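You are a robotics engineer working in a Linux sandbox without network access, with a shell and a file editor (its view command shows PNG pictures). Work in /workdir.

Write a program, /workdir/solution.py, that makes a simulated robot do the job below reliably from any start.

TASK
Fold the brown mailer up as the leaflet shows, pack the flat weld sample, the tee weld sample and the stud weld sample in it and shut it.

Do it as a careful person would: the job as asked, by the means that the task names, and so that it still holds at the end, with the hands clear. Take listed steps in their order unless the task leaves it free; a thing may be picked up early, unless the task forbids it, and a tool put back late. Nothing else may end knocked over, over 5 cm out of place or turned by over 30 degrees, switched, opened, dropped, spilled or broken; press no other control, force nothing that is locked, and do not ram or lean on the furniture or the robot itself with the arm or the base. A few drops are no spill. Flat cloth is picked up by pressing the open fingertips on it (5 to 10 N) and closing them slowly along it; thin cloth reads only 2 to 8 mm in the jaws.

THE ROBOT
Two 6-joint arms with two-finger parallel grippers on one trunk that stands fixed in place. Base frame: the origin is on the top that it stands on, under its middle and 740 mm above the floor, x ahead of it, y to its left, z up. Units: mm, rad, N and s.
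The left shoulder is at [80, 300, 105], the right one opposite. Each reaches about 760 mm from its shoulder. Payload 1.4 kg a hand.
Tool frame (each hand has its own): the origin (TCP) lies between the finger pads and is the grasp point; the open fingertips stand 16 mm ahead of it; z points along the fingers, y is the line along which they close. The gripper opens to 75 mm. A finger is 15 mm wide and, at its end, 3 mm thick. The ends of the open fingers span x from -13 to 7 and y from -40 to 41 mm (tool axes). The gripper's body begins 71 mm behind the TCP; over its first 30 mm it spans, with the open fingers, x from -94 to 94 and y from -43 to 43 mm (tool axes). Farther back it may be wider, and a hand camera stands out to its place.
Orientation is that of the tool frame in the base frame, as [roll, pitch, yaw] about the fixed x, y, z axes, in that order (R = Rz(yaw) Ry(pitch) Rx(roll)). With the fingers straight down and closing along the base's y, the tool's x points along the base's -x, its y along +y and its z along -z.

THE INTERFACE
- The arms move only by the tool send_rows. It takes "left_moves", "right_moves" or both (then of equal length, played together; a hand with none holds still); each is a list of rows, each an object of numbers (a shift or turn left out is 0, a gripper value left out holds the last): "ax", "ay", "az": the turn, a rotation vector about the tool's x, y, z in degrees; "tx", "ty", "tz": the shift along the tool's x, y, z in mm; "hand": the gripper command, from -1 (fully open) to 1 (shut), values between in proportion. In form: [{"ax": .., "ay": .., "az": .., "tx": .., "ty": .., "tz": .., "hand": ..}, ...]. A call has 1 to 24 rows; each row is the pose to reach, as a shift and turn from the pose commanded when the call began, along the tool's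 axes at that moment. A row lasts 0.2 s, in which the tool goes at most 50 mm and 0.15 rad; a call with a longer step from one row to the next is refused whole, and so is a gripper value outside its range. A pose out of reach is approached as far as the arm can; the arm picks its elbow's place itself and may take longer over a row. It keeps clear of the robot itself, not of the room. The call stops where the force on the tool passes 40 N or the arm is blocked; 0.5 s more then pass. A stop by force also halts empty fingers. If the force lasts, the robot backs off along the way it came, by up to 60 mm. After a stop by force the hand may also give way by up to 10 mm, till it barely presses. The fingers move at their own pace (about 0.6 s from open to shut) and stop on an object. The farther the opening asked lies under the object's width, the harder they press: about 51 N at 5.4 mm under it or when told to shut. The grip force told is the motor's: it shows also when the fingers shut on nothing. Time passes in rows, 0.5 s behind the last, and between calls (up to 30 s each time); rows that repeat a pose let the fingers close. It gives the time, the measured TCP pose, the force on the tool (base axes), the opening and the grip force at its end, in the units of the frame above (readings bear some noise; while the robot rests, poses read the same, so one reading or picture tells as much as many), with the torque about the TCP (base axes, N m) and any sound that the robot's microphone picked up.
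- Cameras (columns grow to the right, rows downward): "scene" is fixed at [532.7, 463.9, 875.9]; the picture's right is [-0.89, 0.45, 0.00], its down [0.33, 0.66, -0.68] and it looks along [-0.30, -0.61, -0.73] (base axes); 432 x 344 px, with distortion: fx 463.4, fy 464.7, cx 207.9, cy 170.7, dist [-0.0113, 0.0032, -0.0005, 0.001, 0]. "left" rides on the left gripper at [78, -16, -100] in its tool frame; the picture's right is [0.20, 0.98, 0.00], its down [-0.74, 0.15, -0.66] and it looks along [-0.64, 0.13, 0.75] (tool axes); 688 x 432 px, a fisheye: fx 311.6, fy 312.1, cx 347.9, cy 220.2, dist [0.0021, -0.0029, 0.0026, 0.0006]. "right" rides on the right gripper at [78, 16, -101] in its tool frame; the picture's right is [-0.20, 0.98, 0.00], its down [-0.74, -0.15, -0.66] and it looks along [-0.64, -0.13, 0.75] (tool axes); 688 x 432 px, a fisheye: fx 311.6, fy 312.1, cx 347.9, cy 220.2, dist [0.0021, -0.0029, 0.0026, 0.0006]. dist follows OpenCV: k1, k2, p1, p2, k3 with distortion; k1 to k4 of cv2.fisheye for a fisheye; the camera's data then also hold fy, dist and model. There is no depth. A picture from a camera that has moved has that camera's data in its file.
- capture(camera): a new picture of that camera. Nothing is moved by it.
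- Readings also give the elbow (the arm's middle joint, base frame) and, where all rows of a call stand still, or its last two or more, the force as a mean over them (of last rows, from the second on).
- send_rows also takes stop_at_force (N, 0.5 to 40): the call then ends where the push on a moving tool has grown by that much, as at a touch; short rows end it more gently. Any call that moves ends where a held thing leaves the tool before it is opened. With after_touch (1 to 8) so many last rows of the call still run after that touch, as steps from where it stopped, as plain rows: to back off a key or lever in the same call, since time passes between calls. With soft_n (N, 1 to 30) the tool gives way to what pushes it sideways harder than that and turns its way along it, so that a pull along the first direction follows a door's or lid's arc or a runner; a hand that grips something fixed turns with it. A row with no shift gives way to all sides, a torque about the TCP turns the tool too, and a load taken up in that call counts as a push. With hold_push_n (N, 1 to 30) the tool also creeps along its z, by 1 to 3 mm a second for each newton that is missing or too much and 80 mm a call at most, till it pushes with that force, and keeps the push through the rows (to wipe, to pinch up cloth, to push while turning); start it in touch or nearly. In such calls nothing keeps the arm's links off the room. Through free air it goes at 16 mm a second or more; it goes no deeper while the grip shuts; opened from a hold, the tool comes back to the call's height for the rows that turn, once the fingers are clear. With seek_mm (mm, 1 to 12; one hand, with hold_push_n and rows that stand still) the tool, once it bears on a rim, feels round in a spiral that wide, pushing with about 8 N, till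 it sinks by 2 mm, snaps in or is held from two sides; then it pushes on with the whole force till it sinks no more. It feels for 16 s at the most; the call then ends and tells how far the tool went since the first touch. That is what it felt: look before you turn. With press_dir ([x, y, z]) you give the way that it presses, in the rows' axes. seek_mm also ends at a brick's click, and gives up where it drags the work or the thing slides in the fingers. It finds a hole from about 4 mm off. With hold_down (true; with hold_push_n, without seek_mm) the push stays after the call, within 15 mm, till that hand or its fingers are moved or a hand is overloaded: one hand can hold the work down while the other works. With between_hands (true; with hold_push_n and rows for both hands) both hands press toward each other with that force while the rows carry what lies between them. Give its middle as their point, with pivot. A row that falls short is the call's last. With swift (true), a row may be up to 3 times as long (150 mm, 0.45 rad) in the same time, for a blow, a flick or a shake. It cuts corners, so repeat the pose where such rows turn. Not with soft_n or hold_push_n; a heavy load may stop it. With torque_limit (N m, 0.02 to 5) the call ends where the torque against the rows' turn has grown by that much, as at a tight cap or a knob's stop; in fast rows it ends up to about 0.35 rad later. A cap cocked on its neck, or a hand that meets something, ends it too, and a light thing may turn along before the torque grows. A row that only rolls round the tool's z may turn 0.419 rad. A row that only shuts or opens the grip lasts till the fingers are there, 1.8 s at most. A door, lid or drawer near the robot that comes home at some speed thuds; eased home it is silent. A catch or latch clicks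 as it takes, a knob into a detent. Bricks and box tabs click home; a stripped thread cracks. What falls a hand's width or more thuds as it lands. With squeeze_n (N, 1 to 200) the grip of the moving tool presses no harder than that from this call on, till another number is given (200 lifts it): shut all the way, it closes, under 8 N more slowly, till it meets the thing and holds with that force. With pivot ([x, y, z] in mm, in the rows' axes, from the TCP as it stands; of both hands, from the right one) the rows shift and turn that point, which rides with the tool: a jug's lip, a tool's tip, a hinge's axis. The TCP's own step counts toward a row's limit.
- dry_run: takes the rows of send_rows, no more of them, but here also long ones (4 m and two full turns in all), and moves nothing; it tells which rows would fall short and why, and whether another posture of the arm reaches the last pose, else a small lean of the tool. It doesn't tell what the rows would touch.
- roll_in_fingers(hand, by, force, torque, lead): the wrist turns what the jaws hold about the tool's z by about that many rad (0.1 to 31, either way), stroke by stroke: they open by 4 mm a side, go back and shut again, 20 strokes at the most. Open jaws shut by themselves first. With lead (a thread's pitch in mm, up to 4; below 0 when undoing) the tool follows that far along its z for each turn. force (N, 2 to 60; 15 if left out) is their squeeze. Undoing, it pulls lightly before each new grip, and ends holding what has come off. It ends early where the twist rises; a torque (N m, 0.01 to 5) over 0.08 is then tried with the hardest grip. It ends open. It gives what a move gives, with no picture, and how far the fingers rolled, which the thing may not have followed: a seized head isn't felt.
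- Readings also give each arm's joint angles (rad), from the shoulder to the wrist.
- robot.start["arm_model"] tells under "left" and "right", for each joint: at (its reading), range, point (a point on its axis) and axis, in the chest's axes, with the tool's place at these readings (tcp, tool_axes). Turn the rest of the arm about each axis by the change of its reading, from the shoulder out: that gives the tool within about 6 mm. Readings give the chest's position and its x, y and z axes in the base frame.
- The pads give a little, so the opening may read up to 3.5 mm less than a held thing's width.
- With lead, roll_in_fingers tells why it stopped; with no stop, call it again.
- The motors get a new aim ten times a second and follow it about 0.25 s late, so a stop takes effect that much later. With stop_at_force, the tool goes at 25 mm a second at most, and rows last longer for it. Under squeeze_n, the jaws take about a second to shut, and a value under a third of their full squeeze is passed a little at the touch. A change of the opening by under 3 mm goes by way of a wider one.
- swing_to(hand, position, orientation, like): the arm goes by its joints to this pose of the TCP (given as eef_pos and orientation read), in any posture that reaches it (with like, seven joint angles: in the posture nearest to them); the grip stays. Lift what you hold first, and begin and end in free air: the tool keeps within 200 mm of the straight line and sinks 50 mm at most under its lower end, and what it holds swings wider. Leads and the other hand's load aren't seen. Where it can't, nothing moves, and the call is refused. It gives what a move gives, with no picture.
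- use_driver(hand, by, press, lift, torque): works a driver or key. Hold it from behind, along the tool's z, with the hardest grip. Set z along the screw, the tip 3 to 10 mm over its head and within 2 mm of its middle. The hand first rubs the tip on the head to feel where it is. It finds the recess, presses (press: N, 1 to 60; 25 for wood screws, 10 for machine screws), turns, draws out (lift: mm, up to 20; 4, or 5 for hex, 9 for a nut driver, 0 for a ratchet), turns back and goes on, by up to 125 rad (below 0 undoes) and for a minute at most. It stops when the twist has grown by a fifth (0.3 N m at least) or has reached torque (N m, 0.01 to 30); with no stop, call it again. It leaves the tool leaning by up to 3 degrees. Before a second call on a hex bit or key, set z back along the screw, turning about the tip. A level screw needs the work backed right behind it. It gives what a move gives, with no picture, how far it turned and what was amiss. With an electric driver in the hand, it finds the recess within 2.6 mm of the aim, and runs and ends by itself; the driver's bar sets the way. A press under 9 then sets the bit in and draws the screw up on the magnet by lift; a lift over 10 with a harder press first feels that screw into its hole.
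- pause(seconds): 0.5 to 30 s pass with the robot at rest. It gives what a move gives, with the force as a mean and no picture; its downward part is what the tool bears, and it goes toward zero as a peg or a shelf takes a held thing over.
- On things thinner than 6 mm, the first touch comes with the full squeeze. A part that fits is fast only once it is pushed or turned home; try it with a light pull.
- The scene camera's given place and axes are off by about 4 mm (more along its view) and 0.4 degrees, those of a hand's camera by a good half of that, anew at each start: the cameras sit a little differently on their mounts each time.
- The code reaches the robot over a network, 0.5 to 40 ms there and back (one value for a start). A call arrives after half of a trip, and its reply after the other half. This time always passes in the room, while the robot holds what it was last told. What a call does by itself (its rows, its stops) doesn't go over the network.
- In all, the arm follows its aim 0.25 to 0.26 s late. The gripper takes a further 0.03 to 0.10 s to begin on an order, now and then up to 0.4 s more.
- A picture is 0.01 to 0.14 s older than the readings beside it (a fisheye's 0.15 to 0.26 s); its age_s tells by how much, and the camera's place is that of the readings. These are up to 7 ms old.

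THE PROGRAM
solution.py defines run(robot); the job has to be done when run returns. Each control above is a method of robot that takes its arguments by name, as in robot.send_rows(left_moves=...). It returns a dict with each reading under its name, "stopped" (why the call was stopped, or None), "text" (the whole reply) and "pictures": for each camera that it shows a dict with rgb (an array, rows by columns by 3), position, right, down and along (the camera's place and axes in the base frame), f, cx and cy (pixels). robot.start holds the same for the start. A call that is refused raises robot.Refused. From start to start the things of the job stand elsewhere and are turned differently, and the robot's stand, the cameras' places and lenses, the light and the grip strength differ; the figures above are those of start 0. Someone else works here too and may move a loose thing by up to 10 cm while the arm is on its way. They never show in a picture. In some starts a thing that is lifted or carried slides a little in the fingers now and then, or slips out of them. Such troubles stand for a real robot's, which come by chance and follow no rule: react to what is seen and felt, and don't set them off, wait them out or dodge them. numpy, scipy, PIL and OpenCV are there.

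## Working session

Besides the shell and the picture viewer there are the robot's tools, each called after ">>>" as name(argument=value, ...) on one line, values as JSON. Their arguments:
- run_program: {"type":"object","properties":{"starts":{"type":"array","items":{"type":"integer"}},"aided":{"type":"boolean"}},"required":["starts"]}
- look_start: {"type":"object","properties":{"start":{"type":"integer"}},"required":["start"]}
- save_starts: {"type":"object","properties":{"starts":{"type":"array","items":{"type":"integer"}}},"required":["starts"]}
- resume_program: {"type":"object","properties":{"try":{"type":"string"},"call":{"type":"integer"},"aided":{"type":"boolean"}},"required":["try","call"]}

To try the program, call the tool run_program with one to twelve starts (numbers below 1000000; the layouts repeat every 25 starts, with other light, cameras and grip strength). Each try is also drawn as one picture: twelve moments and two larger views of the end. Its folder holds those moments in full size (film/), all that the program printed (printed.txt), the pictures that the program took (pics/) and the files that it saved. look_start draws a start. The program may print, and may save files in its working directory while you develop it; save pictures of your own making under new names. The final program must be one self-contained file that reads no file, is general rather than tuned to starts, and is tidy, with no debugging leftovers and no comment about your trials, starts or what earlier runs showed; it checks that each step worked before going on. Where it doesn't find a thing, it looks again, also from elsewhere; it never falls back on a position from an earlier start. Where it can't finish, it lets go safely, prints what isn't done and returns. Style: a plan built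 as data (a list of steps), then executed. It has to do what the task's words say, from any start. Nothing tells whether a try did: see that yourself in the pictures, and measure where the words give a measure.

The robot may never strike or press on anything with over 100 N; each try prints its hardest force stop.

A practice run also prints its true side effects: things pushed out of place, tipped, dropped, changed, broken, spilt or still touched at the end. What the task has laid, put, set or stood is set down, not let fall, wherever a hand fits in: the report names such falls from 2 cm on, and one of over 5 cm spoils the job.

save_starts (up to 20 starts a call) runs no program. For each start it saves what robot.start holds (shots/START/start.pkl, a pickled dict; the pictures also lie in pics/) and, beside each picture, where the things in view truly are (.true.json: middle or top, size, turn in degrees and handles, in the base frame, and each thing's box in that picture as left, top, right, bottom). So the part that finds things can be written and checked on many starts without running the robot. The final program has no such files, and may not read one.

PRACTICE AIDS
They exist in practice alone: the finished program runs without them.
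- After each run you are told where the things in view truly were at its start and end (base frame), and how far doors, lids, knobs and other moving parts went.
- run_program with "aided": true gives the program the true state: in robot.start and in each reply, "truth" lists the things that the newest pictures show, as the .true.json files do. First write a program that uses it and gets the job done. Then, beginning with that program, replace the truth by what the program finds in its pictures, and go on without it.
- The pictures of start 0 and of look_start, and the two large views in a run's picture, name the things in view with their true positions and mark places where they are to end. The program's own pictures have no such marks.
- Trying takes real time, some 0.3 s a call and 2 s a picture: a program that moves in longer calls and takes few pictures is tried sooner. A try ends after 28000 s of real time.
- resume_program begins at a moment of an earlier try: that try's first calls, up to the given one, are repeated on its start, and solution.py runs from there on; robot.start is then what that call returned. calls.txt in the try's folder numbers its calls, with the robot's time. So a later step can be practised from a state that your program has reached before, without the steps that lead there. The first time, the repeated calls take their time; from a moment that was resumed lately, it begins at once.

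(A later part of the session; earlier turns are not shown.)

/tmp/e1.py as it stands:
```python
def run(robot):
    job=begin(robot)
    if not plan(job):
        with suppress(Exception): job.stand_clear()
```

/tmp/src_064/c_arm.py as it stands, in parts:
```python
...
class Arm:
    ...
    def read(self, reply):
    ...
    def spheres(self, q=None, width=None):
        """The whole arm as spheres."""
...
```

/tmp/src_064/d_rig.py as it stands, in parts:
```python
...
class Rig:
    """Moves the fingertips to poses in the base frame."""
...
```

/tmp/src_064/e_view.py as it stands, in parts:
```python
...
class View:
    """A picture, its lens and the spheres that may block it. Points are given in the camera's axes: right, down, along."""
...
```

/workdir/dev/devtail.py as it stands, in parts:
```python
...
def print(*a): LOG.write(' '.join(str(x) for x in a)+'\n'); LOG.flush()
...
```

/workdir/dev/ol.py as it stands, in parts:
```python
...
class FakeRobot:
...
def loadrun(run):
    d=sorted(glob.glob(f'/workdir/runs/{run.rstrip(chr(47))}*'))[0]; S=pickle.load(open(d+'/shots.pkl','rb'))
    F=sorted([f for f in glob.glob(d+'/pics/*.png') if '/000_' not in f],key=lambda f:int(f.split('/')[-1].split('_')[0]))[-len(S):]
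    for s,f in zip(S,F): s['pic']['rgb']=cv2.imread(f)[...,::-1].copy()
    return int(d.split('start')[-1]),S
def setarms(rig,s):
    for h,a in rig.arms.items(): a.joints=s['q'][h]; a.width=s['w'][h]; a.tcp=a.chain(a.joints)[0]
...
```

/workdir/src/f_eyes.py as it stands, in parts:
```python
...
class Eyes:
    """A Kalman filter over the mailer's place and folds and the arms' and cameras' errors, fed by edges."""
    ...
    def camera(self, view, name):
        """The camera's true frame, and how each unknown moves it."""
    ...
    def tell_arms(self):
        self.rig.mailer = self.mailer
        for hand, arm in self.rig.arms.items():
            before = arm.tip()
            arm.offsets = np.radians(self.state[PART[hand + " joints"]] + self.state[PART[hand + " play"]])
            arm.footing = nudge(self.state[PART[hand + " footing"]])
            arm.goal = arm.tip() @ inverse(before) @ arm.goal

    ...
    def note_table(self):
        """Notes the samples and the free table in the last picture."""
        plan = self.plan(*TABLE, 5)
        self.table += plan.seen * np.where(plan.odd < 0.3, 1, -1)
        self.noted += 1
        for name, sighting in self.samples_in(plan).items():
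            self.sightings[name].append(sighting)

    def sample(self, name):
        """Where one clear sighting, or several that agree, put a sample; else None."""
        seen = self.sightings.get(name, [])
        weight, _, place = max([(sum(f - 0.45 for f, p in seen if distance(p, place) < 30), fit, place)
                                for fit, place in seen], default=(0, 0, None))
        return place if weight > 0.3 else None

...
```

```bash
cd /workdir; cat src/h_pack.py src/i_shut.py src/y_plan.py
```

```text
    def find_sample(self, name):
        """Where a sample lies on the table, within reach. Looks around for it if that isn't known."""
        eyes = self.eyes
        lookouts = chain(self.look_near(self.last_seen[name]) if name in self.last_seen else [], self.look_around())
        while True:
            place = eyes.sample(name)
            if eyes.sample(ON_END.get(name)) is not None:
                self.tip_over(name)
            elif place is None:
                hand = next(lookouts, None)
                if not hand:
                    raise Trouble("the %s sample isn't to be seen" % name)
                eyes.glance(hand)
                eyes.note_table()
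            elif any(self.best_grasp(hand, name)[0] < HOPELESS for hand in HANDS):
                return place
            else:
                eyes.sightings[name] = [seen for seen in eyes.sightings[name] if distance(seen[1], place) > 30]

    def tip_over(self, name):
        """Lays a sample that stands on end down again, with a push of the closed fingertips against its upper part."""
        rig, eyes = self.rig, self.eyes
        place = self.last_seen[name] = eyes.sample(ON_END[name])
        frames = sorted((planar(*place), planar(*place) @ HALF_TURN), key=lambda frame: -eyes.free(apply(frame, 60 * AHEAD)))
        ways = dict(enumerate([frame @ pose((x, 0, 32), -UP, ALONG) for x in (-38, 22)] for frame in frames))
        eyes.sightings[name], eyes.sightings[ON_END[name]] = [], []
        hand, way, flip = rig.choose(ways, touched=())
        first, last = (tip @ flip for tip in ways[way])
        rig.make_way(hand, [first, last])
        rig.travel(hand, first, 0)
        rig.settle(hand)
        rig.move(hand, [last], mm=6, rest=1)
        rig.rise(hand, OVER)

    def best_grasp(self, hand, name):
        """How awkward a sample is for a hand, and the values of the least awkward grasp."""
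        arm, place, (across, _, spots) = self.rig.arms[hand], self.eyes.sample(name), SAMPLES[name]
        best = np.inf, None
        for along, lean, roll, half in product(spots, (0, 12, 25, 38), (0, 8, -8, 16, -16, 28, -28), (0, 180)):
            values = lean, roll, half, along
            cost = lean + 1.2 * abs(roll) + min(roll ** 2 / 12, 30) + abs(along - spots[0])
            if cost - 2 < min(best[0], HOPELESS) and (hand, name, values) not in self.barred:
                tip = planar(*place) @ grasp(name, *values)
                room = self.rig.room(hand, [tip, tip @ shift(z=-50)], (), across + 34)
                cost += 4 * max(0, 14 - room) - 0.02 * min(room, 60)
                cost += 2 * max(0, 50 - clearance(arm.spheres(arm.readings_for(tip)[0]), POLE[3:]))
                best = min(best, (cost, values))
        return best[0] + 0.1 * max(0, distance(place, arm.foot) - 420), best[1]

    def sight(self, hand, name, place):
        """Takes a close look at a sample. Gives its place, or None, and how far that is from the given one."""
        self.eyes.glance(hand)
        fit, seen = self.eyes.samples_in(self.eyes.plan(place, 220, 5)).get(name, (0, None))
        return (seen, max(distance(seen, place), abs(wrap(seen[2] - place[2], 180)))) if fit > 0.5 else (None, np.inf)

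    def pick(self, hand, name):
        """Grips a sample from above and lifts it. Gives the fingertips' pose in the sample's frame."""
        rig, arm, (across, weight, _), doubted = self.rig, self.rig.arms[hand], SAMPLES[name], False
        for _ in range(5):
            place = self.last_seen[name] = self.find_sample(name)
            cost, values = self.best_grasp(hand, name)
            if cost > min(HOPELESS, self.best_grasp(other(hand), name)[0] + 60):
                raise Trouble("the %s hand has no room at the %s sample" % (hand, name))
            tip = planar(*place) @ grasp(name, *values)
            rig.make_way(hand, [tip])
            rig.travel(hand, tip @ shift(z=-70), 70)
            seen, off = self.sight(hand, name, place)
            self.eyes.sightings[name] = [] if seen is None else [(1, seen)]
            if off < 20:
                lean, roll, half, along = values
                if abs(wrap(seen[2] - place[2])) > 90:
                    half, along = half + 180, along if name == "tee" else -along
                tip = self.picked_at = planar(*seen) @ grasp(name, lean, roll, half, along)
                rig.move(hand, [tip @ shift(z=-28)], across + 34, rest=1)
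                rig.settle(hand)
                if doubted or self.sight(hand, name, seen)[1] < 9:
                    break
                doubted = True
        else:
            raise Trouble("the %s sample isn't where it was seen" % name)
        if rig.move(hand, [tip], mm=12, rest=1) and apart(arm.tip(), tip)[0] > 8:
            self.barred.add((hand, name, values))
            raise Trouble("the %s hand was stopped over the %s sample" % (hand, name))
        rig.grip(hand, 0)
        self.check_grip(hand, name)
        arm.load = np.array([(x, 0, 11, 16) for x in (-40, -16, 8, 32)], float)
        rig.move(hand, [shift(z=20) @ tip], push=weight * UP, mm=10)
        return grasp(name, lean, roll * (name == "stud" and abs(roll) > 10), half, along)

    def check_grip(self, hand, name):
        arm = self.rig.arms[hand]
        if abs(arm.width - SAMPLES[name][0] + 1) > 3.5:
            arm.load = POLE[:0]
            self.eyes.sightings.update({shape: [] for shape in SOLIDS if shape.startswith(name)})
            raise Trouble("the %s sample isn't in the %s hand" % (name, hand))

    def set_down(self, hand, name, goal):
        """Lowers the sample in a hand till the fingertips are at a pose, and lets go of it."""
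        rig, (across, weight, _) = self.rig, SAMPLES[name]
        self.check_grip(hand, name)
        rig.settle(hand)
        rig.move(hand, [shift(z=10) @ goal], push=weight * UP, mm=14, rest=1)
        rig.settle(hand)
        self.check_grip(hand, name)
        rig.move(hand, [goal], mm=3, rest=2)
        rig.arms[hand].load = POLE[:0]
        rig.grip(hand, across + 8)
        rig.move(hand, [goal @ shift(z=-25), goal @ shift(z=-85)], mm=14)

    def in_the_way(self, points):
        """Which points of the table the hands or the flat blank will pass over while it is folded."""
        taken = np.linalg.norm(points[..., :2] - FOR_FLAPS[:2], axis=-1) < 250
        for place in path(self.mailer.place, FOR_FLAPS) + path(FOR_FLAPS, FOR_FIRST_SIDE):
            flat = apply(inverse(place), points)[..., :2]
            for hull in HULLS.values():
                taken |= (flat @ hull[:, :2].T + hull[:, 2]).max(-1) < 32
        return taken

    def free_spot(self, hand, name, hold):
        """A place on bare table and out of the way where a hand can set a sample down; or None."""
        rig, eyes, (x, y, _) = self.rig, self.eyes, self.rig.arms[hand].foot
        spots = np.array([(x + reach * cosd(bearing), y + reach * sind(bearing), bearing + yaw)
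                          for reach in range(170, 380, 15) for bearing in range(-90, 91, 5) for yaw in (0, 90)])
        points = np.array([footprint(name, spot) for spot in spots])
        room = eyes.free(points).min(1)
        for known in (footprint(k, eyes.sample(k)) for k in SAMPLES if k != name and eyes.sample(k) is not None):
            room = np.minimum(room, np.linalg.norm(points[:, :, None] - known, axis=3).min((1, 2)) - 22)
        cost = (0.02 * np.linalg.norm(spots[:, :2] - eyes.sample(name)[:2], axis=1) - np.minimum(room, 26)
                + 0.04 * np.abs(np.hypot(spots[:, 0] - x, spots[:, 1] - y) - 270)
                - 0.06 * np.linalg.norm(spots[:, :2] - FOR_FLAPS[:2], axis=1).clip(0, 400))
        usable = (room > 12) & ~self.in_the_way(points).any(1)
        for spot in spots[usable][np.argsort(cost[usable])[:40]]:
            rooms = [min(rig.room(hand, [planar(*spot) @ turn(UP, half) @ tip], (), 60)
                         for tip in (hold, pose(hold[:3, 3], -UP, hold[:3, 0]))) for half in (0, 180)]
            if max(rooms) > 15:
                return (*spot[:2], spot[2] + 180 * np.argmax(rooms))
        return None

    def set_aside(self, name):
        """Moves a sample to a place where it is out of the way and easy to take."""
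        rig, eyes, lookouts = self.rig, self.eyes, self.look_around()
        grasps = sorted((*self.best_grasp(hand, name), hand) for hand in HANDS)
        while True:
            spots = [(hand, self.free_spot(hand, name, grasp(name, values[0], 0, *values[2:])))
                     for cost, values, hand in grasps if cost < min(HOPELESS, grasps[0][0] + 45)]
            hand, spot = next(((hand, spot) for hand, spot in spots if spot), (None, None))
            if spot:
                break
            hand = next(lookouts, None)
            if not hand:
                raise Trouble("there is no free place for the %s sample" % name)
            eyes.glance(hand)
            eyes.note_table()
        hold = self.pick(hand, name)
        spot = self.free_spot(hand, name, hold) or spot
        rig.make_way(hand, [planar(*spot) @ hold])
        rig.travel(hand, shift(z=40) @ planar(*spot) @ hold, over=48, push=SAMPLES[name][1] * UP)
        self.set_down(hand, name, planar(*spot) @ hold)
        eyes.sightings[name] = [(1, spot)]
        eyes.disturb(2, 1)

    def clear_away(self, name):
        """Sets a sample aside if it lies where the mailer is to be folded, or where it is awkward to take."""
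        if (self.in_the_way(footprint(name, self.find_sample(name))).any()
                or min(self.best_grasp(hand, name)[0] for hand in HANDS) > 10):
            self.set_aside(name)

    def lies_inside(self, name):
        """Looks into the mailer from both ends for a sample that is no longer on the table."""
        for hand, arm in self.rig.arms.items():
            above = pose((0, -15, 95), -UP, arm.side * AHEAD)
            self.rig.make_way(hand, [self.mailer.frame @ above])
            self.approach(hand, lambda: self.mailer.frame @ above, 60, over=100)
            place = self.eyes.sample_inside(name)
            if place is not None:
                self.eyes.packed[name] = place
                return True
        return False

    def pack(self, name, x, y, roll):
        """Lays a sample on the mailer's floor, x toward the hand that brought the tee or brings this one."""
        rig, eyes = self.rig, self.eyes
        self.drag(FOR_PACKING, 18)
        if eyes.sample(name) is None and self.lies_inside(name):
            return
        self.find_sample(name)
        if min(self.best_grasp(hand, name)[0] for hand in HANDS) > 24:
            self.set_aside(name)
        hand = min(HANDS, key=lambda hand: self.best_grasp(hand, name)[0])
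        side = rig.arms[hand].side
        x *= np.sign(eyes.packed["tee"][0]) if "tee" in eyes.packed else side
        hold = self.pick(hand, name)
        hold = turn(UP, 180 * (hold[0, 0] * side < 0)) @ hold

        def goal():
            return self.mailer.frame @ shift(x, y - 15, CARD) @ turn(AHEAD, roll) @ shift(y=15) @ hold

        rig.make_way(hand, [goal()])
        self.approach(hand, lambda: goal() @ shift(z=-85), over=100, push=SAMPLES[name][1] * UP)
        self.set_down(hand, name, goal())
        eyes.sightings[name] = []
        self.see(hand)
        if eyes.sample_inside(name) is None:
            print("The %s sample was set down in the mailer, but the picture doesn't show it clearly." % name)
        eyes.packed[name] = (x, y, 0) if eyes.sample_inside(name) is None else eyes.sample_inside(name)

    def fold_tuck(self, hand, side):
        """Grips the upright tuck flap from the side and rolls it over till its crease has set."""
        rig, sign = self.rig, -int(side + "1")

        def hold(angle=None):
            mailer = self.mailer.but({} if angle is None else {"tuck": angle, "lid": -angle / 20})
            return mailer.flap("tuck") @ pose((36, 54 * sign, 0), (-sind(12), -sign * cosd(12), 0), np.array([-1.0, 0, 0]))

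        if self.mailer.angles["tuck"] > 62:
            return
        self.drag(FOR_TUCK)
        self.take_hold(hand, hold, 50, "tuck flap", blind=True)
        rig.move(hand, [hold(angle) for angle in np.linspace(self.mailer.angles["tuck"], 140, 8)[1:]], degrees=7.7)
        rig.wait(14)
        if not rig.arms[hand].gripping:
            raise Trouble("the tuck flap has slipped from the %s hand" % hand)
        rig.move(hand, [hold(angle) for angle in np.linspace(140, 84, 4)[1:]], degrees=7.7, rest=1)
        rig.grip(hand, 30)
        rig.move(hand, [hold(84) @ shift(z=-70)])
        self.eyes.expect("tuck", 77)
        self.eyes.loosen(["lid"], 5)
        self.eyes.disturb(10, 3)
        self.eyes.look("scene")

    def fold_wing(self, hand, side):
        """Folds a wing in, far enough for it to pass inside the side wall."""
        if self.mailer.angles["wing" + side] > 80:
            return
        self.hold_front(other(hand), FOR_PACKING)
        for _ in range(3):
            self.curl_wing(hand, side)
            if self.mailer.angles["wing" + side] > 80:
                break
        self.let_go(other(hand))
        if self.mailer.angles["wing" + side] < 80:
            raise Trouble("the wing doesn't stay in")

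    def curl_wing(self, hand, side):
        """Curls a wing far round between the jaws and holds it till its crease has set. The lid gives way to that."""
        rig, name, sign = self.rig, "wing" + side, int(side + "1")
        first = min(self.mailer.angles[name], 80) - 16

        def at(angle, given=1):
            given *= np.interp(angle, (45, 90), (1, 0.35))
            crease = between(self.mailer.crease(name), self.mailer.but({"back": 91, "lid": 5}).crease(name), given)
            return curl(crease @ shift(y=-13 * sign), angle, np.interp(angle, (50, 90), (38, 33)), -38 * sign, -1,
                        np.interp(angle, (120, 147), (22, 0)))

        rig.make_way(hand, [at(angle)[0] for angle in (0, 90, 146)])
        self.approach(hand, lambda: at(first, 0)[0] @ shift(z=-50), at(first)[1], over=130)
        rig.move(hand, [at(first, 0)[0] @ shift(z=-36)], rest=1)
        rig.settle(hand)
        rig.move(hand, [at(first, 0)[0]], mm=15)
        for angles in ((0, 10, 20), (32, 44, 56), (68, 80, 90, 100)):
            if angles[0] > first:
                push = 3.5 * self.mailer.but({name: angles[-1]}).flap(name)[:3, 2]
                rig.move(hand, *zip(*map(at, angles)), push=push, mm=10, rest=1)
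        rig.move(hand, *zip(*map(at, (112, 124, 136, 147, 154, 160))), mm=10, rest=1)
        rig.wait(14)
        rig.move(hand, *zip(*map(at, (130, 110, 90, 70))), mm=12)
        rig.move(hand, [at(70)[0] @ shift(z=-60)])
        self.eyes.expect_either({name: (92, 2.5)}, {name: (15, 6)})
        self.eyes.loosen(["lid", "back"], 4.1)
        self.eyes.disturb(4, 2)
        self.see(hand)

    def lower_lid(self, hand, sign):
        """Curls the tuck flap over and swings the lid down with it between the jaws, till the flap is inside."""
        rig = self.rig

        def curling():
            back, lid, tuck = (self.mailer.angles[name] for name in ("back", "lid", "tuck"))
            return [over_lid(self.mailer, sign, back, lid, min(0, back + lid - 90), angle)
                    for angle in np.linspace(min(tuck, 100) - 9, 121, 6)]

        rig.make_way(hand, [curling()[0][0], over_lid(self.mailer, sign, 90, 73, 28)[0]])
        self.approach(hand, lambda: curling()[0][0] @ shift(z=-40), curling()[0][1], over=curling()[0][0][2, 3] + 25)
        rig.settle(hand)
        rig.move(hand, *zip(*curling()), mm=12, rest=1)
        mailer, back, lid = self.mailer, self.mailer.angles["back"], self.mailer.angles["lid"]
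        self.eyes.expect_either(*LID_CASES)
        stops = [(back, lid, min(0, back + lid - 90)), (90, np.clip(lid + 12, 28, 60), 28), (90, max(52, lid + 14), 28),
                 (90, 73, 28)]
        for first, last in zip(stops, stops[1:]):
            rig.move(hand, *zip(*(over_lid(mailer, sign, *values) for values in np.linspace(first, last, 5)[1:])),
                     push=-3 * UP, mm=10, degrees=4, rest=1)
            rig.settle(hand, 3)
        rig.arms[hand].trim = np.zeros(6)
        upright = zip((71, 72, 74, 76, 76), np.linspace(36, 76, 5), np.linspace(72, 78, 5), (32, 34, 38, 44, 52))
        rig.move(hand, *zip(*(on_lid(mailer, sign, 90, *values) for values in upright)), push=-4 * UP, degrees=4, rest=1)
        rig.settle(hand, 3)

    def press_lid(self, hand, sign):
        """Presses the lid home with a fingertip that stands over it, and holds it till its crease has set."""
        rig, mailer = self.rig, self.mailer
        forward = -2.5 * mailer.frame[:3, 1]
        rig.move(hand, *zip(*(on_lid(mailer, sign, 90, lid, lid, 76, 64) for lid in (78, 84, 90))), push=forward - 7 * UP,
                 mm=6, rest=1)
        rig.move(hand, [rig.arms[hand].goal], push=forward - 12 * UP, rest=1)
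        rig.wait(20)
        rig.rise(hand, 165)
        self.eyes.expect_either(*LID_CASES)
        self.eyes.disturb(4, 2)
        self.see(hand)

    def shut(self, hand, side):
        """Shuts the lid with the wings and the tuck flap inside."""
        rig, sign = self.rig, int(side + "1")
        if self.mailer.angles["lid"] < 15:
            self.drag(FOR_LID, 18)
        if self.mailer.angles["lid"] < 62:
            self.lower_lid(hand, sign)
            self.press_lid(hand, sign)
        for _ in range(2):
            if 62 < self.mailer.angles["lid"] < 80:
                rig.travel(hand, shift(z=15) @ on_lid(self.mailer, sign, 90, 73, 73, 76, 64)[0], 64, over=130)
                rig.settle(hand)
                self.press_lid(hand, sign)
        if self.mailer.angles["lid"] < 62:
            raise Trouble("the lid has sprung open")


# ---------------------------------------------------------------- the plan

# (what is done, the creases that may be anywhere if it fails, the action, its values)
PLAN = [
    ("find the mailer", [], Job.find_mailer),
    ("aim the right hand", [], Job.survey, "right"),
    ("aim the left hand", [], Job.survey, "left"),
    ("clear the flat sample away", [], Job.clear_away, "flat"),
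    ("clear the tee sample away", [], Job.clear_away, "tee"),
    ("clear the stud sample away", [], Job.clear_away, "stud"),
    ("raise the front wall", ["front"], Job.raise_flap, "front", 55),
    ("square the front wall", ["front"], Job.raise_flap, "front", 80, FOR_FLAPS),
    ("raise the first side's edge", ["inner+"], Job.raise_flap, "inner+", 32, FOR_FLAPS),
    ("raise the second side's edge", ["inner-"], Job.raise_flap, "inner-", 32, FOR_FLAPS),
    ("fold the first back ear", ["back ear+"], Job.raise_flap, "back ear+", 82, FOR_FLAPS),
    ("fold the second back ear", ["back ear-"], Job.raise_flap, "back ear-", 82, FOR_FLAPS),
    ("fold the first front ear", ["front ear+"], Job.fold_ear, "left", "+"),
    ("fold the second front ear", ["front ear-"], Job.fold_ear, "right", "-"),
    ("fold the back wall and one side", ["back", "outer-", "top-", "inner-"], Job.fold_side, "left", "-"),
    ("fold the other side", ["outer+", "top+", "inner+"], Job.fold_side, "right", "+"),
    ("pack the flat sample", [], Job.pack, "flat", 10, 31, 20),
    ("pack the tee sample", [], Job.pack, "tee", 41, -16, 0),
    ("pack the stud sample", [], Job.pack, "stud", -22, -16, 0),
    ("fold the tuck flap", ["lid", "tuck", "wing-"], Job.fold_tuck, "left", "-"),
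    ("fold the first wing", ["wing-"], Job.fold_wing, "left", "-"),
    ("fold the second wing", ["wing+"], Job.fold_wing, "right", "+"),
    ("shut the lid", [], Job.shut, "right", "+"),
    ("take the hands away", [], Job.stand_clear),
]
ATTEMPTS = 4


def carry_out(job, what, loose, action, *values):
    """Does a step, if need be several times. Gives whether it worked."""
    for attempt in range(ATTEMPTS):
        try:
            if attempt:
                job.recover(loose)
            action(job, *values)
            return True
        except (Trouble, job.rig.robot.Refused) as trouble:
            print("Trying to %s: %s." % (what, trouble))
    return False


def run(robot):
    job = Job(robot)
    for index, step in enumerate(PLAN):
        if not carry_out(job, *step):
            with suppress(Trouble, robot.Refused):
                job.stand_clear()
            print("Not done: " + "; ".join(step[0] for step in PLAN[index:]) + ".")
            return
    print("The mailer is folded, packed and shut.")
```

```bash
cd /workdir; cat dev/devtail.py; cat dev/ol.py; cat /tmp/st.py; nproc
```

```text
# ================= DEV =================
import pickle, os
np.set_printoptions(suppress=True, precision=1, linewidth=200)
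LOG=open('log.txt','w')
def print(*a): LOG.write(' '.join(str(x) for x in a)+'\n'); LOG.flush()
NAMES={'front wall':'front','back wall':'back','lid':'lid','tuck flap':'tuck'}
for _s,_n in(('+','right'),('-','left')): NAMES.update({f'{_n} lid wing':'wing'+_s,f'{_n} back ear':'back ear'+_s,f'{_n} front ear':'front ear'+_s,f'{_n} outer wall':'outer'+_s,f'{_n} wall top':'top'+_s,f'{_n} inner wall':'inner'+_s})
CAL={3:dict(right=[0.37,-0.35,1.4,-0.36,0.23,0.03],left=[-1.03,1.58,-1.44,4.2,3.87,0.97])}
class Dev: cap=1950; truth=Mailer(); things={}; seen=set(); shots=[]; marks=[]; calls=0; clock=0; shown={}; V=1; loud=0; tilt=0; z=2
def note_truth(r):
    if 'truth' not in r: return
    Dev.seen=set()
    place,angles=Dev.truth.place,Dev.truth.angles
    for t in r['truth']:
        n=t['name'].replace('brown mailer ',''); Dev.things[n]=t
        if n in NAMES: angles[NAMES[n]]=t['now']; Dev.seen.add(NAMES[n])
        if n=='brown mailer': place=np.array([*t['centre'][:2],t['yaw']],float); Dev.tilt=t['tilt']; Dev.z=t['centre'][2]; Dev.seen.add('floor')
    Dev.truth=Mailer(place,angles)
def changes():
    out=[]; p=Dev.truth.place; o=Dev.shown.get('p')
    if o is None or np.hypot(*(p-o)[:2])>1.5 or abs(p[2]-o[2])>1.5: Dev.shown['p']=p.copy(); out.append('M%d,%d,%d'%tuple(p))
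    if Dev.tilt>1 or Dev.z>3: out.append(f't{Dev.tilt}z{Dev.z:.0f}')
    for n,a in Dev.truth.angles.items():
        if abs(a-Dev.shown.get(n,0))>1.9: Dev.shown[n]=a; out.append(f"{n.replace('front ear','fe').replace('back ear','be')}={a:.0f}")
    for n in('flat','tee','stud'):
        t=Dev.things.get(n+' weld sample')
        if t:
            c=np.array(t['centre']); k=apply(inverse(Dev.truth.frame),c); inside=max(abs(k[0])-80,abs(k[1])-52)<0; c=k if inside else c
            if np.linalg.norm(c-Dev.shown.setdefault(n,c))>3: Dev.shown[n]=c; out.append('%s%s%s/%d/t%d'%(n,'@' if inside else ':',I(c),wrap(t['yaw']-inside*p[2]),t['tilt']))
    return ' '.join(out)
def I(v): return ','.join('%d'%round(x) for x in v)
_take=Rig.take
def take(s,r):
    Dev.reply=r; Dev.calls+=1; Dev.clock=r['clock']; note_truth(r); n=len(s.sounds); _take(s,r)
    odd=[(k,v) for k,v in r.items() if not k.startswith(('left_','right_','chest','clock','text','stopped','truth','pictures','stops so')) and 'allow a turn' not in k]
    if odd: print('  ',odd)
    return r
Rig.take=take
_send=Rig.send
def send(s,hand,frames,width=None,**o):
    a=s.arms[hand]; g=a.goal; stop=_send(s,hand,frames,width,**o); M=inverse(Dev.truth.frame); c=changes()
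    gap=clearance(s.arms['left'].spheres(),s.arms['right'].spheres())
    if Dev.V>1 or c or Dev.loud or stop or gap<10: print(Dev.calls,hand[0],I(apply(M,g[:3,3])),'e',I(M[:3,:3]@(a.tip()[:3,3]-g[:3,3])),'F',I(M[:3,:3]@a.force),'w%.1f/%d'%(a.width,Dev.reply[hand+'_finger_force']),c,'GAP%d'%gap if gap<10 else '',('STOP '+stop[:90]) if stop else '')
    return stop
Rig.send=send
_wait=Rig.wait
def wait(s,t): _wait(s,t); c=changes(); c and print(Dev.calls,'wait',c)
Rig.wait=wait
def mark(job,label):
    rig=job.rig; label and print('==',Dev.calls,label,'t=%.0f'%Dev.clock)
    Dev.marks.append(dict(calls=Dev.calls,clock=Dev.clock,label=label,arms={h:dict(a.__dict__) for h,a in rig.arms.items()},push=dict(rig.push),eyes={k:v for k,v in job.eyes.__dict__.items() if k not in('rig','last')},job={k:v for k,v in job.__dict__.items() if k not in('rig','eyes')},truth=(Dev.truth.place.copy(),dict(Dev.truth.angles)),things=dict(Dev.things)))
    m=Dev.marks[-1]; m['eyes']['table']=m['eyes']['table'].astype(np.int8)
    with open('marks.pkl','ab') as f: pickle.dump(m,f)
    Dev.marks[:]=[dict(label=label or '')]
def marks_of(run):
    with open(f'/workdir/runs/{run}/marks.pkl','rb') as f:
        while f.peek(1):
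            m=pickle.load(f); m['eyes']['table']=m['eyes']['table'].astype(float); yield m
def begin(robot,run=None):
    import glob
    if run: robot.start.setdefault('arm_model',pickle.load(open('/workdir/shots/%d/start.pkl'%(int(run.split('start')[1])%25),'rb'))['arm_model'])
    note_truth(robot.start); job=Dev.job=Job(robot)
    if run:
        m=[m for m in marks_of(run) if m['clock']<robot.start['clock']+.3][-1]
        for h,a in job.rig.arms.items(): a.__dict__.update(m['arms'][h])
        job.rig.push=m['push']; job.eyes.__dict__.update(m['eyes']); job.__dict__.update(m['job']); Dev.calls=m['calls']; Dev.truth=Mailer(*m['truth']); Dev.things=m['things']; note_truth(robot.start); Dev.clock=m['clock']; changes(); job.rig.mailer=job.mailer
    return job
def do(job,steps):
    try:
        for s in steps: getattr(job,s[0])(*s[1:]); mark(job,s[:3])
    except Trouble as e: print('TROUBLE',e); mark(job,'trouble')
_recover=Job.recover
def recover(s,c): print('TROUBLE recover'); mark(s,None); _recover(s,c); mark(s,'recovered')
Job.recover=recover
def plan(job,first=0,last=99):
    for k,step in list(enumerate(PLAN))[first:last]:
        try: ok=carry_out(job,*step)
        except Exception:
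            import traceback; print('TROUBLE CRASH',traceback.format_exc()); ok=False
        if not ok: mark(job,'GAVE UP %d'%k); return False
        mark(job,'%d %s'%(k,step[0]))
    return True
_in=Eyes.samples_in
def samples_in(s,p):
    f=_in(s,p); out=''
    for n,(fit,pl) in f.items():
        k=Dev.things.get(n+' weld sample')
        out+=' %s %.2f'%(n,fit)+(' d'+I([pl[0]-k['centre'][0],pl[1]-k['centre'][1],wrap(pl[2]-k['yaw']-(90 if n=='tee' else 0),PERIOD[n])]) if k else '')
    print(Dev.calls,'samples',out); return f
Eyes.samples_in=samples_in
_etake=Eyes.take
def etake(s,cam):
    rig=s.rig; real=rig.robot; got=[]
    class Spy:
        def __getattr__(_,k): return getattr(real,k)
        def capture(_,**k): got.append(real.capture(**k)); return got[0]
    rig.robot=Spy()
    try: v=_etake(s,cam)
    finally: rig.robot=real
    r=got[0]; Dev.calls+=1; note_truth(r)
    Dev.shots.append(dict(call=Dev.calls,cam=cam,pic={k:v for k,v in r['pictures'][cam].items() if k!='rgb'},q={h:a.joints.copy() for h,a in rig.arms.items()},w={h:a.width for h,a in rig.arms.items()},truth=(Dev.truth.place.copy(),dict(Dev.truth.angles)),seen=set(Dev.seen),things=dict(Dev.things),prior=(s.state.copy(),s.doubt.copy()),cases=list(s.cases),warm=v.warm))
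    pickle.dump(Dev.shots,open('shots.pkl','wb'))
    if Dev.clock>Dev.cap: raise SystemError('time cap')
    return v
Eyes.take=etake
_look=Eyes.look
def look(s,cam,*a,**k):
    ok=_look(s,cam,*a,**k); m=s.mailer; T=Dev.truth; Dev.shots[-1]['post']=(s.state.copy(),ok)
    bad=' '.join('%s:%.0f/%.0f'%(n,m.angles[n],T.angles[n]) for n in HINGES if n in Dev.seen and abs(m.angles[n]-T.angles[n])>2.5)
    d=m.place-T.place; d[2]=wrap(d[2])
    print(Dev.calls,'look',cam[0],'' if ok else 'FAILED','s%d'%s.support,'d',I(d),bad,changes()); mark(Dev.job,None); return ok
Eyes.look=look

def which(robot): 
    S=[pickle.load(open('/workdir/shots/%d/start.pkl'%n,'rb')) for n in range(25)]
    return min(range(25),key=lambda n:sum(np.abs(np.subtract(S[n][k],robot.start[k])).sum() for k in('left_eef_pos','right_eef_pos')))

def replay(job,step,n=1):
    """the first n calls of a step were already made in the resumed try"""
    rig=job.rig; real=rig.robot; left=[n]
    class Stub:
        def send_rows(s,**k):
            if not left[0]: raise StopIteration
            left[0]-=1; return real.start
    rig.robot=Stub()
    try: getattr(job,step[0])(*step[1:])
    except StopIteration: pass
    rig.robot=real
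    for a in rig.arms.values(): a.goal=a.tip(a.solve(a.commanded,a.joints)[0]); print('# sync',np.round(apart(a.commanded,a.tcp),1))

import time
_route=Rig.route
def route(s,hand,last,over,width):
    t=time.process_time(); w=_route(s,hand,last,over,width); t=time.process_time()-t
    o=np.vstack([POLE,s.arms[other(hand)].spheres()]); m=min(s.margin(hand,q,width,o) for q in w)
    if t>1.5 or m<8: print('# route',hand[0],len(w),'rows margin %d, %.1fs'%(m,t))
    return w
Rig.route=route

def _loud(name):
    f=getattr(Job,name)
    def g(*a):
        print('--',Dev.calls,name); Dev.loud=1
        try: return f(*a)
        finally: Dev.loud=0
    setattr(Job,name,g)
for _n in('roll_in','lower_lid','press_lid'): _loud(_n)
# offline helpers
import glob,pickle,json,time,sys
exec(''.join(open(f).read() for f in sorted(glob.glob('/workdir/src/[a-y]_*.py'))))
np.set_printoptions(suppress=True,precision=1,linewidth=200)
class FakeRobot:
    def __init__(s,start): s.start=pickle.load(open(f'/workdir/shots/{start%25}/start.pkl','rb'))
def truth0(start):
    T={}
    for f in glob.glob(f'/workdir/shots/{start}/pics/*.true.json'):
        t=json.load(open(f)); t=t if isinstance(t,list) else t['things']
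        T.update({x['name']:x for x in t})
    return T
def draw(eyes,view,name):
    im=np.ascontiguousarray(view.rgb[...,::-1].astype(np.uint8)); e=eyes.edges(view,name)
    if len(e.at):
        o,s=eyes.matches(view,e,1.5*e.noise+.6)
        for a,f,c in zip(e.at,s.max(1)>0,e.cut): cv2.circle(im,tuple(int(v) for v in np.round(a*8)),7,((0,255,0) if c else (255,200,0)) if f else (0,0,255),-1,cv2.LINE_AA,3)
    return im
def grid(ims,c,s=1):
    ims=[cv2.resize(i,None,fx=s,fy=s,interpolation=cv2.INTER_AREA) for i in ims]; H=max(i.shape[0] for i in ims); W=max(i.shape[1] for i in ims); out=np.zeros((H*-(-len(ims)//c),W*c,3),np.uint8)
    for k,i in enumerate(ims): out[k//c*H:k//c*H+i.shape[0],k%c*W:k%c*W+i.shape[1]]=i
    cv2.imwrite('/tmp/m.png',out)
def loadrun(run):
    d=sorted(glob.glob(f'/workdir/runs/{run.rstrip(chr(47))}*'))[0]; S=pickle.load(open(d+'/shots.pkl','rb'))
    F=sorted([f for f in glob.glob(d+'/pics/*.png') if '/000_' not in f],key=lambda f:int(f.split('/')[-1].split('_')[0]))[-len(S):]
    for s,f in zip(S,F): s['pic']['rgb']=cv2.imread(f)[...,::-1].copy()
    return int(d.split('start')[-1]),S
def setarms(rig,s):
    for h,a in rig.arms.items(): a.joints=s['q'][h]; a.width=s['w'][h]; a.tcp=a.chain(a.joints)[0]
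def marks(run):
    with open(sorted(glob.glob(f'/workdir/runs/{run}*'))[0]+'/marks.pkl','rb') as f:
        while f.peek(1):
            m=pickle.load(f); m['eyes']['table']=m['eyes']['table'].astype(float); yield m
def jobat(run,call):
    st=int(run.split('start')[1]); job=Job(FakeRobot(st)); m=[m for m in marks(run) if m['calls']<=call][-1]
    for h,a in job.rig.arms.items(): a.__dict__.update(m['arms'][h])
    job.eyes.__dict__.update(m['eyes']); job.rig.mailer=job.mailer; return job
exec(open('/workdir/dev/ol.py').read())
for run in sys.argv[1:]:
  st,S=loadrun(run); rig=Rig(FakeRobot(st)); eyes=Eyes(rig); W={}; out={'stud':[],'tee':[]}
  for s in S:
    eyes.state,eyes.doubt=map(np.copy,s['prior']); cam=s['cam']
    if cam=='scene': continue
    setarms(rig,s); eyes.tell_arms(); v=None
    for name in ('stud','tee'):
        T=s['things'].get(name+' weld sample')
        if not T: continue
        P=T['centre']; tip=rig.arms[cam].tip()
        if distance(tip[:2,3],P)>45 or tip[2,3]>110 or rig.arms[cam].width<35 or distance(P,eyes.mailer.place)<80: continue
        v=View(s['pic'],rig.spheres()); v.warm=s['warm']; eyes.last=v,eyes.camera(v,cam)[0]
        f,pl=eyes.samples_in(eyes.plan(P,220,5)).get(name,(0,None))
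        c=pl if pl is not None else P
        g,pu=eyes.plan(c,130,2).match(ON_END[name],[(c[0],c[1],a) for a in range(0,180,15)])
        out[name].append('%.2f/%.2f'%(f,g)+(' UP d%d,%d,%d'%(pu[0]-P[0],pu[1]-P[1],pu[2]-T['yaw']) if T['tilt']>45 else '')+('!' if g>f else ''))
  print(run,out)
2
```

```bash
cd /workdir; dev/mk2 < /tmp/e1.py; cat dev/fake2; (dev/fake2 24 2>&1 | grep -iE "trying|trouble|error|Traceback|not done|folded" | head)
```

```text
#!/usr/bin/env python3
# fake2 start [run call]: offline pass of solution.py with a perfect robot and blind eyes; prints margins per step
import sys,os,pickle,json,glob,numpy as np
os.makedirs('/tmp/fake',exist_ok=True); os.chdir('/tmp/fake')
G={'__name__':'x'}; exec(compile(open('/workdir/solution.py').read(),'solution.py','exec'),G); globals().update({k:v for k,v in G.items() if k not in('print','__name__')})
n=int(sys.argv[1]); st=pickle.load(open(f'/workdir/shots/{n%25}/start.pkl','rb')); T={}
for f in glob.glob(f'/workdir/shots/{n%25}/pics/*.true.json'):
    t=json.load(open(f)); T.update({x['name']:x for x in (t if isinstance(t,list) else t['things'])})
st['truth']=list(T.values())
class R:
    Refused=Exception
    def __init__(s):
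        s.start=st; s.a={h:Arm(st,h) for h in HANDS}; s.clock=0; s.pics=0; s.reset()
        if len(sys.argv)>2:
            m=[m for m in pickle.load(open(glob.glob(f'/workdir/runs/{sys.argv[2]}*/marks.pkl')[0],'rb')) if m['calls']==int(sys.argv[3])][-1]
            for h in HANDS: s.a[h].__dict__.update(m['arms'][h])
            s.clock=m['clock']; s.start=dict(st,**s.reply()); s.start.pop('truth')
    def reset(s): s.w=dict(gap=999,pole=999,table=999,short=0)
    def reply(s):
        r=dict(clock=s.clock,stopped=None,text='')
        for h,a in s.a.items():
            q=np.zeros(7); q[JOINTS]=a.joints; t=a.chain(a.joints)[0]
            r.update({h+'_eef_pos':t[:3,3],h+'_orientation':Rotation.from_matrix(t[:3,:3]).as_euler('xyz'),h+'_joint angles':q,h+'_width':a.width,h+'_contact_force':np.zeros(3),h+'_wrist_torque':np.zeros(3),h+'_finger_force':50*(a.width<=MINW[0]+.01 and a.width>1)})
        return r
    def send_rows(s,left_moves=None,right_moves=None,**o):
        M={h:m for h,m in(('left',left_moves),('right',right_moves)) if m}; c0={h:s.a[h].commanded for h in M}
        for i in range(len(list(M.values())[0])):
            for h in M:
                a=s.a[h]; m=M[h][i]; t=c0[h]@rigid(rotation(np.radians([m['ax'],m['ay'],m['az']])),[m['tx'],m['ty'],m['tz']]); d=apart(a.commanded,t); assert d[0]<=50 and d[1]<8.59,d
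                a.commanded=t; q=a.solve(t,a.joints)[0]; a.joints=np.clip(q,a.range[:,0],a.range[:,1]); s.w['short']=max(s.w['short'],np.degrees(abs(q-a.joints).max()))
                if 'hand' in m: a.width=max(MINW[0]*(a.width>=MINW[0]),37.5*(1-m['hand']))+(9 if 14==o.get('squeeze_n') else 0)
                a.offsets=JOB[0].rig.arms[h].offsets; S=a.spheres(); s.w['pole']=min(s.w['pole'],clearance(S,POLE)); Z=S[:-2][S[:-2,3]>7]; s.w['table']=min(s.w['table'],(Z[:,2]-Z[:,3]).min())
            s.w['gap']=min(s.w['gap'],clearance(s.a['left'].spheres(),s.a['right'].spheres())); s.clock+=.2
        s.clock+=.5; return s.reply()
    def pause(s,seconds): s.clock+=seconds; return s.reply()
    def capture(s,camera): s.pics+=1; return dict(pictures=st['pictures'])
MINW=[2.5]
def withw(name,w):
    f=getattr(Job,name,None)
    def g(*a):
        MINW[0]=w; r=f(*a); MINW[0]=2.5; return r
    if f: setattr(Job,name,g)
withw('roll_in',9); withw('hold_side',9)
_pick=Job.pick
def pick(s,hand,name): MINW[0]=SAMPLES[name][0]-1; return _pick(s,hand,name)
Job.pick=pick
_sd=Job.set_down
def sd(s,hand,name,goal):
    _sd(s,hand,name,goal); MINW[0]=2.5
Job.set_down=sd
def places(s):
    out={}
    for k in SAMPLES:
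        t=T.get(k+' weld sample',dict(centre=[150,600],yaw=0)); out[k]=(1,s.sample(k) or (*t['centre'][:2],t['yaw']+(90 if k=='tee' else 0)))
    return out
Eyes.samples_in=lambda s,p:places(s); Eyes.plan=lambda *a:None; Eyes.glance=lambda *a:None; Eyes.sample_inside=lambda s,k:None
def note(s):
    s.table[:]=-1; s.table[(-100+420)//5:(320+420)//5,(-700+720)//5:((435 if n%25 in(11,17,23) else 700)+720)//5]=1
    s.table[(15+420)//5:(110+420)//5,(190+720)//5:(410+720)//5]=-1
    for k,v in places(s).items(): s.sightings[k]=[v]
Eyes.note_table=note; Eyes.unaimed=lambda *a:False
_seat=Job.seat
def seat(s,*a): s.rig.sounds.append('click'); _seat(s,*a)
Job.seat=seat
_cw=Job.curl_wing
def cw(s,h,side): _cw(s,h,side); s.eyes.expect('wing'+side,89,1); s.eyes.tell_arms()
Job.curl_wing=cw
_ee=Eyes.expect_either; NL=[0]
def ee(s,*c):
    if 'lid' in c[0]:
        NL[0]+=1; c=[c[0] if NL[0]<=2*int(os.environ.get('RETRY',0)) else c[2] if NL[0]==2+2*int(os.environ.get('RETRY',0)) else c[1]]
    _ee(s,*(c[::-1] if len(c[0])==3 and 'lid' not in c[0] else c)); s.cases=[]
Eyes.expect_either=ee
JOB=[]; _init=Job.__init__
def init(s,r): _init(s,r); JOB.append(s)
Job.__init__=init; r=R()
def look(s,cam,*a,**k): r.pics+=1; Dev.truth=s.mailer; s.tell_arms(); return True
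def locate(s,*a): s.state[:3]=Dev.truth.place; return True
Eyes.look=look; Eyes.locate=locate; Eyes.fit=lambda *a:True
_prise=Job.prise
Job.prise=lambda *a:_prise(*a)*0+(20 if a[4]<4 else 36)
if len(sys.argv)==2: Eyes.see_fingers=lambda *a:None
_mark=G['mark']
def mark(job,label): print(Dev.calls,label,'t=%.0f pics=%d'%(r.clock,r.pics),{k:round(v) for k,v in r.w.items()}); r.reset()
G['mark']=mark; G['print']=lambda *a:print(*a) if str(a[0]).startswith(('TROU','#','Try')) else None
G['FAKE']=1; G['run'](r)
Trying to fold the back wall and one side: the side doesn't stay rolled in.
TROUBLE recover
Trying to fold the back wall and one side: the side doesn't stay rolled in.
TROUBLE recover
Trying to fold the back wall and one side: the side doesn't stay rolled in.
TROUBLE recover
Trying to fold the back wall and one side: the side doesn't stay rolled in.
```

```bash
cd /workdir; sed -i "s/c\[::-1\] if len(c\[0\])==3 and 'lid' not in c\[0\] else c/c[::-1] if len(c)==3 and 'lid' not in c[0] else c/" dev/fake2; (dev/fake2 24 2>&1 | tail -30) & 
cat > /tmp/t1.py <<'EOF'
exec(open('/workdir/dev/ol.py').read())
run='064_start9'
st,S=loadrun(run); rig=Rig(FakeRobot(st)); eyes=Eyes(rig)
eyes.sightings['stud on end']=[]
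for s in S:
    if not 780<=s['call']<=900 or s['cam']=='scene': continue
    eyes.state,eyes.doubt=map(np.copy,s['prior']); cam=s['cam']
    setarms(rig,s); eyes.tell_arms()
    v=View(s['pic'],rig.spheres()); v.warm=s['warm']; eyes.last=v,eyes.camera(v,cam)[0]
    n={k:len(v) for k,v in eyes.sightings.items()}
    eyes.note_table()
    T=s['things'].get('stud weld sample')
    print(s['call'],cam,{k:(round(v[-1][0],2),np.round(v[-1][1])) for k,v in eyes.sightings.items() if len(v)>n[k]},'->',eyes.sample('stud on end'),T['centre'],T['tilt'],T['yaw'])
EOF
python3 /tmp/t1.py; wait
```

```text
784 left {} -> None [237.0, 295.0, 29.0] 90 100.0
791 left {} -> None [237.0, 295.0, 29.0] 90 100.0
795 right {'stud on end': (np.float64(0.69), array([238., 293.,  96.]))} -> None [237.0, 295.0, 29.0] 90 100.0
799 left {'stud on end': (np.float64(0.85), array([236., 294.,  98.]))} -> (np.float64(236.0), np.float64(294.0), np.float64(98.0)) [237.0, 295.0, 29.0] 90 100.0
803 left {'stud on end': (np.float64(0.83), array([236., 295.,  98.]))} -> (np.float64(236.0), np.float64(294.0), np.float64(98.0)) [237.0, 295.0, 29.0] 90 100.0
806 left {'flat': (np.float64(0.62), array([ 40., 462.,   0.])), 'stud on end': (np.float64(0.85), array([235., 294., 100.]))} -> (np.float64(236.0), np.float64(294.0), np.float64(98.0)) [237.0, 295.0, 29.0] 90 100.0
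809 left {'flat': (np.float64(0.55), array([ 73., 464.,   0.])), 'stud on end': (np.float64(0.83), array([235., 294., 103.]))} -> (np.float64(236.0), np.float64(294.0), np.float64(98.0)) [237.0, 295.0, 29.0] 90 100.0
812 left {'stud on end': (np.float64(0.84), array([235., 294., 103.]))} -> (np.float64(236.0), np.float64(294.0), np.float64(98.0)) [237.0, 295.0, 29.0] 90 100.0
816 right {'flat': (np.float64(0.49), array([ 682., -622.,   90.]))} -> (np.float64(236.0), np.float64(294.0), np.float64(98.0)) [237.0, 295.0, 29.0] 90 100.0
819 left {'flat': (np.float64(0.52), array([300.,  15.,  92.])), 'stud on end': (np.float64(0.8), array([235., 295., 101.]))} -> (np.float64(236.0), np.float64(294.0), np.float64(98.0)) [237.0, 295.0, 29.0] 90 100.0
823 left {'flat': (np.float64(0.63), array([ 70., 464.,   0.])), 'stud on end': (np.float64(0.86), array([236., 295.,  98.]))} -> (np.float64(236.0), np.float64(295.0), np.float64(98.0)) [237.0, 295.0, 29.0] 90 100.0
827 left {'flat': (np.float64(0.62), array([ 41., 462.,   0.])), 'stud on end': (np.float64(0.85), array([235., 293., 100.]))} -> (np.float64(236.0), np.float64(295.0), np.float64(98.0)) [237.0, 295.0, 29.0] 90 100.0
830 left {'stud on end': (np.float64(0.84), array([236., 295.,  99.]))} -> (np.float64(236.0), np.float64(295.0), np.float64(98.0)) [237.0, 295.0, 29.0] 90 100.0
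833 left {'flat': (np.float64(0.56), array([228., 472.,   0.])), 'stud': (np.float64(0.89), array([241., 276., 283.]))} -> (np.float64(236.0), np.float64(295.0), np.float64(98.0)) [237.0, 295.0, 29.0] 90 100.0
837 left {'stud on end': (np.float64(0.85), array([236., 293.,  98.]))} -> (np.float64(236.0), np.float64(295.0), np.float64(98.0)) [237.0, 295.0, 29.0] 90 100.0
841 left {'flat': (np.float64(0.59), array([ 76., 463.,   0.])), 'stud on end': (np.float64(0.83), array([235., 294., 103.]))} -> (np.float64(236.0), np.float64(295.0), np.float64(98.0)) [237.0, 295.0, 29.0] 90 100.0
844 left {'stud on end': (np.float64(0.84), array([236., 295., 101.]))} -> (np.float64(236.0), np.float64(295.0), np.float64(98.0)) [237.0, 295.0, 29.0] 90 100.0
847 left {'flat': (np.float64(0.6), array([ 73., 462.,   2.])), 'stud on end': (np.float64(0.85), array([235., 294.,  99.]))} -> (np.float64(236.0), np.float64(295.0), np.float64(98.0)) [237.0, 295.0, 29.0] 90 100.0
851 left {'stud on end': (np.float64(0.84), array([235., 294., 101.]))} -> (np.float64(236.0), np.float64(295.0), np.float64(98.0)) [237.0, 295.0, 29.0] 90 100.0
854 right {} -> (np.float64(236.0), np.float64(295.0), np.float64(98.0)) [237.0, 295.0, 29.0] 90 100.0
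857 left {'tee': (np.float64(0.55), array([-128.,  -55.,  182.]))} -> (np.float64(236.0), np.float64(295.0), np.float64(98.0)) [237.0, 295.0, 29.0] 90 100.0
861 right {'tee': (np.float64(0.47), array([-232.,   70.,  277.]))} -> (np.float64(236.0), np.float64(295.0), np.float64(98.0)) [237.0, 295.0, 29.0] 90 100.0
865 left {'flat': (np.float64(0.62), array([ 41., 463.,   0.])), 'stud on end': (np.float64(0.85), array([235., 294.,  97.]))} -> (np.float64(236.0), np.float64(295.0), np.float64(98.0)) [237.0, 295.0, 29.0] 90 100.0
868 right {'flat': (np.float64(0.55), array([ 780., -613.,   90.]))} -> (np.float64(236.0), np.float64(295.0), np.float64(98.0)) [237.0, 295.0, 29.0] 90 100.0
872 left {'stud on end': (np.float64(0.83), array([235., 294., 103.]))} -> (np.float64(236.0), np.float64(295.0), np.float64(98.0)) [237.0, 295.0, 29.0] 90 100.0
876 right {} -> (np.float64(236.0), np.float64(295.0), np.float64(98.0)) [237.0, 295.0, 29.0] 90 100.0
880 left {'flat': (np.float64(0.67), array([-323.,  395.,   90.]))} -> (np.float64(236.0), np.float64(295.0), np.float64(98.0)) [237.0, 295.0, 29.0] 90 100.0
884 right {'flat': (np.float64(0.63), array([-323., -381.,   90.]))} -> (np.float64(236.0), np.float64(295.0), np.float64(98.0)) [237.0, 295.0, 29.0] 90 100.0
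887 left {} -> (np.float64(236.0), np.float64(295.0), np.float64(98.0)) [237.0, 295.0, 29.0] 90 100.0
890 right {'flat': (np.float64(0.63), array([-327., -750.,   90.]))} -> (np.float64(236.0), np.float64(295.0), np.float64(98.0)) [237.0, 295.0, 29.0] 90 100.0
894 left {'tee': (np.float64(0.53), array([-204.,   82.,  351.]))} -> (np.float64(236.0), np.float64(295.0), np.float64(98.0)) [237.0, 295.0, 29.0] 90 100.0
899 right {'flat': (np.float64(0.49), array([305.,  16.,  90.]))} -> (np.float64(236.0), np.float64(295.0), np.float64(98.0)) [237.0, 295.0, 29.0] 90 100.0
2 0 find the mailer t=0 pics=1 {'gap': 999, 'pole': 999, 'table': 999, 'short': 0}
6 1 aim the right hand t=11 pics=5 {'gap': 214, 'pole': 23, 'table': 112, 'short': 0}
11 2 aim the left hand t=27 pics=9 {'gap': 112, 'pole': 26, 'table': 112, 'short': 0}
26 3 clear the flat sample away t=50 pics=9 {'gap': 145, 'pole': 72, 'table': 35, 'short': 0}
41 4 clear the tee sample away t=76 pics=9 {'gap': 202, 'pole': 190, 'table': 36, 'short': 0}
56 5 clear the stud sample away t=97 pics=9 {'gap': 252, 'pole': 102, 'table': 36, 'short': 0}
89 6 raise the front wall t=162 pics=13 {'gap': 95, 'pole': 20, 'table': -5, 'short': 0}
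89 7 square the front wall t=162 pics=13 {'gap': 999, 'pole': 999, 'table': 999, 'short': 0}
122 8 raise the first side's edge t=215 pics=18 {'gap': 122, 'pole': 85, 'table': -13, 'short': 0}
145 9 raise the second side's edge t=252 pics=21 {'gap': 55, 'pole': 85, 'table': -13, 'short': 0}
182 10 fold the first back ear t=324 pics=25 {'gap': 67, 'pole': 36, 'table': -30, 'short': 0}
218 11 fold the second back ear t=397 pics=29 {'gap': 65, 'pole': 52, 'table': -17, 'short': 0}
238 12 fold the first front ear t=443 pics=32 {'gap': 31, 'pole': 117, 'table': 21, 'short': 0}
256 13 fold the second front ear t=483 pics=35 {'gap': 31, 'pole': 159, 'table': 21, 'short': 0}
# route l 14 rows margin 5, 0.0s
# route l 1 rows margin 5, 0.0s
373 14 fold the back wall and one side t=673 pics=46 {'gap': 14, 'pole': 44, 'table': 11, 'short': 0}
470 15 fold the other side t=835 pics=53 {'gap': 17, 'pole': 49, 'table': 12, 'short': 0}
498 16 pack the flat sample t=878 pics=57 {'gap': 14, 'pole': 89, 'table': 32, 'short': 0}
514 17 pack the tee sample t=905 pics=59 {'gap': 155, 'pole': 106, 'table': 38, 'short': 0}
528 18 pack the stud sample t=925 pics=61 {'gap': 97, 'pole': 126, 'table': 36, 'short': 0}
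# route r 14 rows margin 2, 0.2s
549 19 fold the tuck flap t=976 pics=65 {'gap': 111, 'pole': 125, 'table': 53, 'short': 0}
# route r 15 rows margin 1, 0.3s
570 20 fold the first wing t=1024 pics=68 {'gap': 35, 'pole': 136, 'table': 66, 'short': 0}
# route l 26 rows margin 1, 0.4s
593 21 fold the second wing t=1073 pics=71 {'gap': 35, 'pole': 92, 'table': 66, 'short': 0}
# route r 31 rows margin 1, 0.5s
628 22 shut the lid t=1167 pics=76 {'gap': 90, 'pole': 87, 'table': 60, 'short': 0}
633 23 take the hands away t=1173 pics=76 {'gap': 290, 'pole': 169, 'table': 121, 'short': 0}
```

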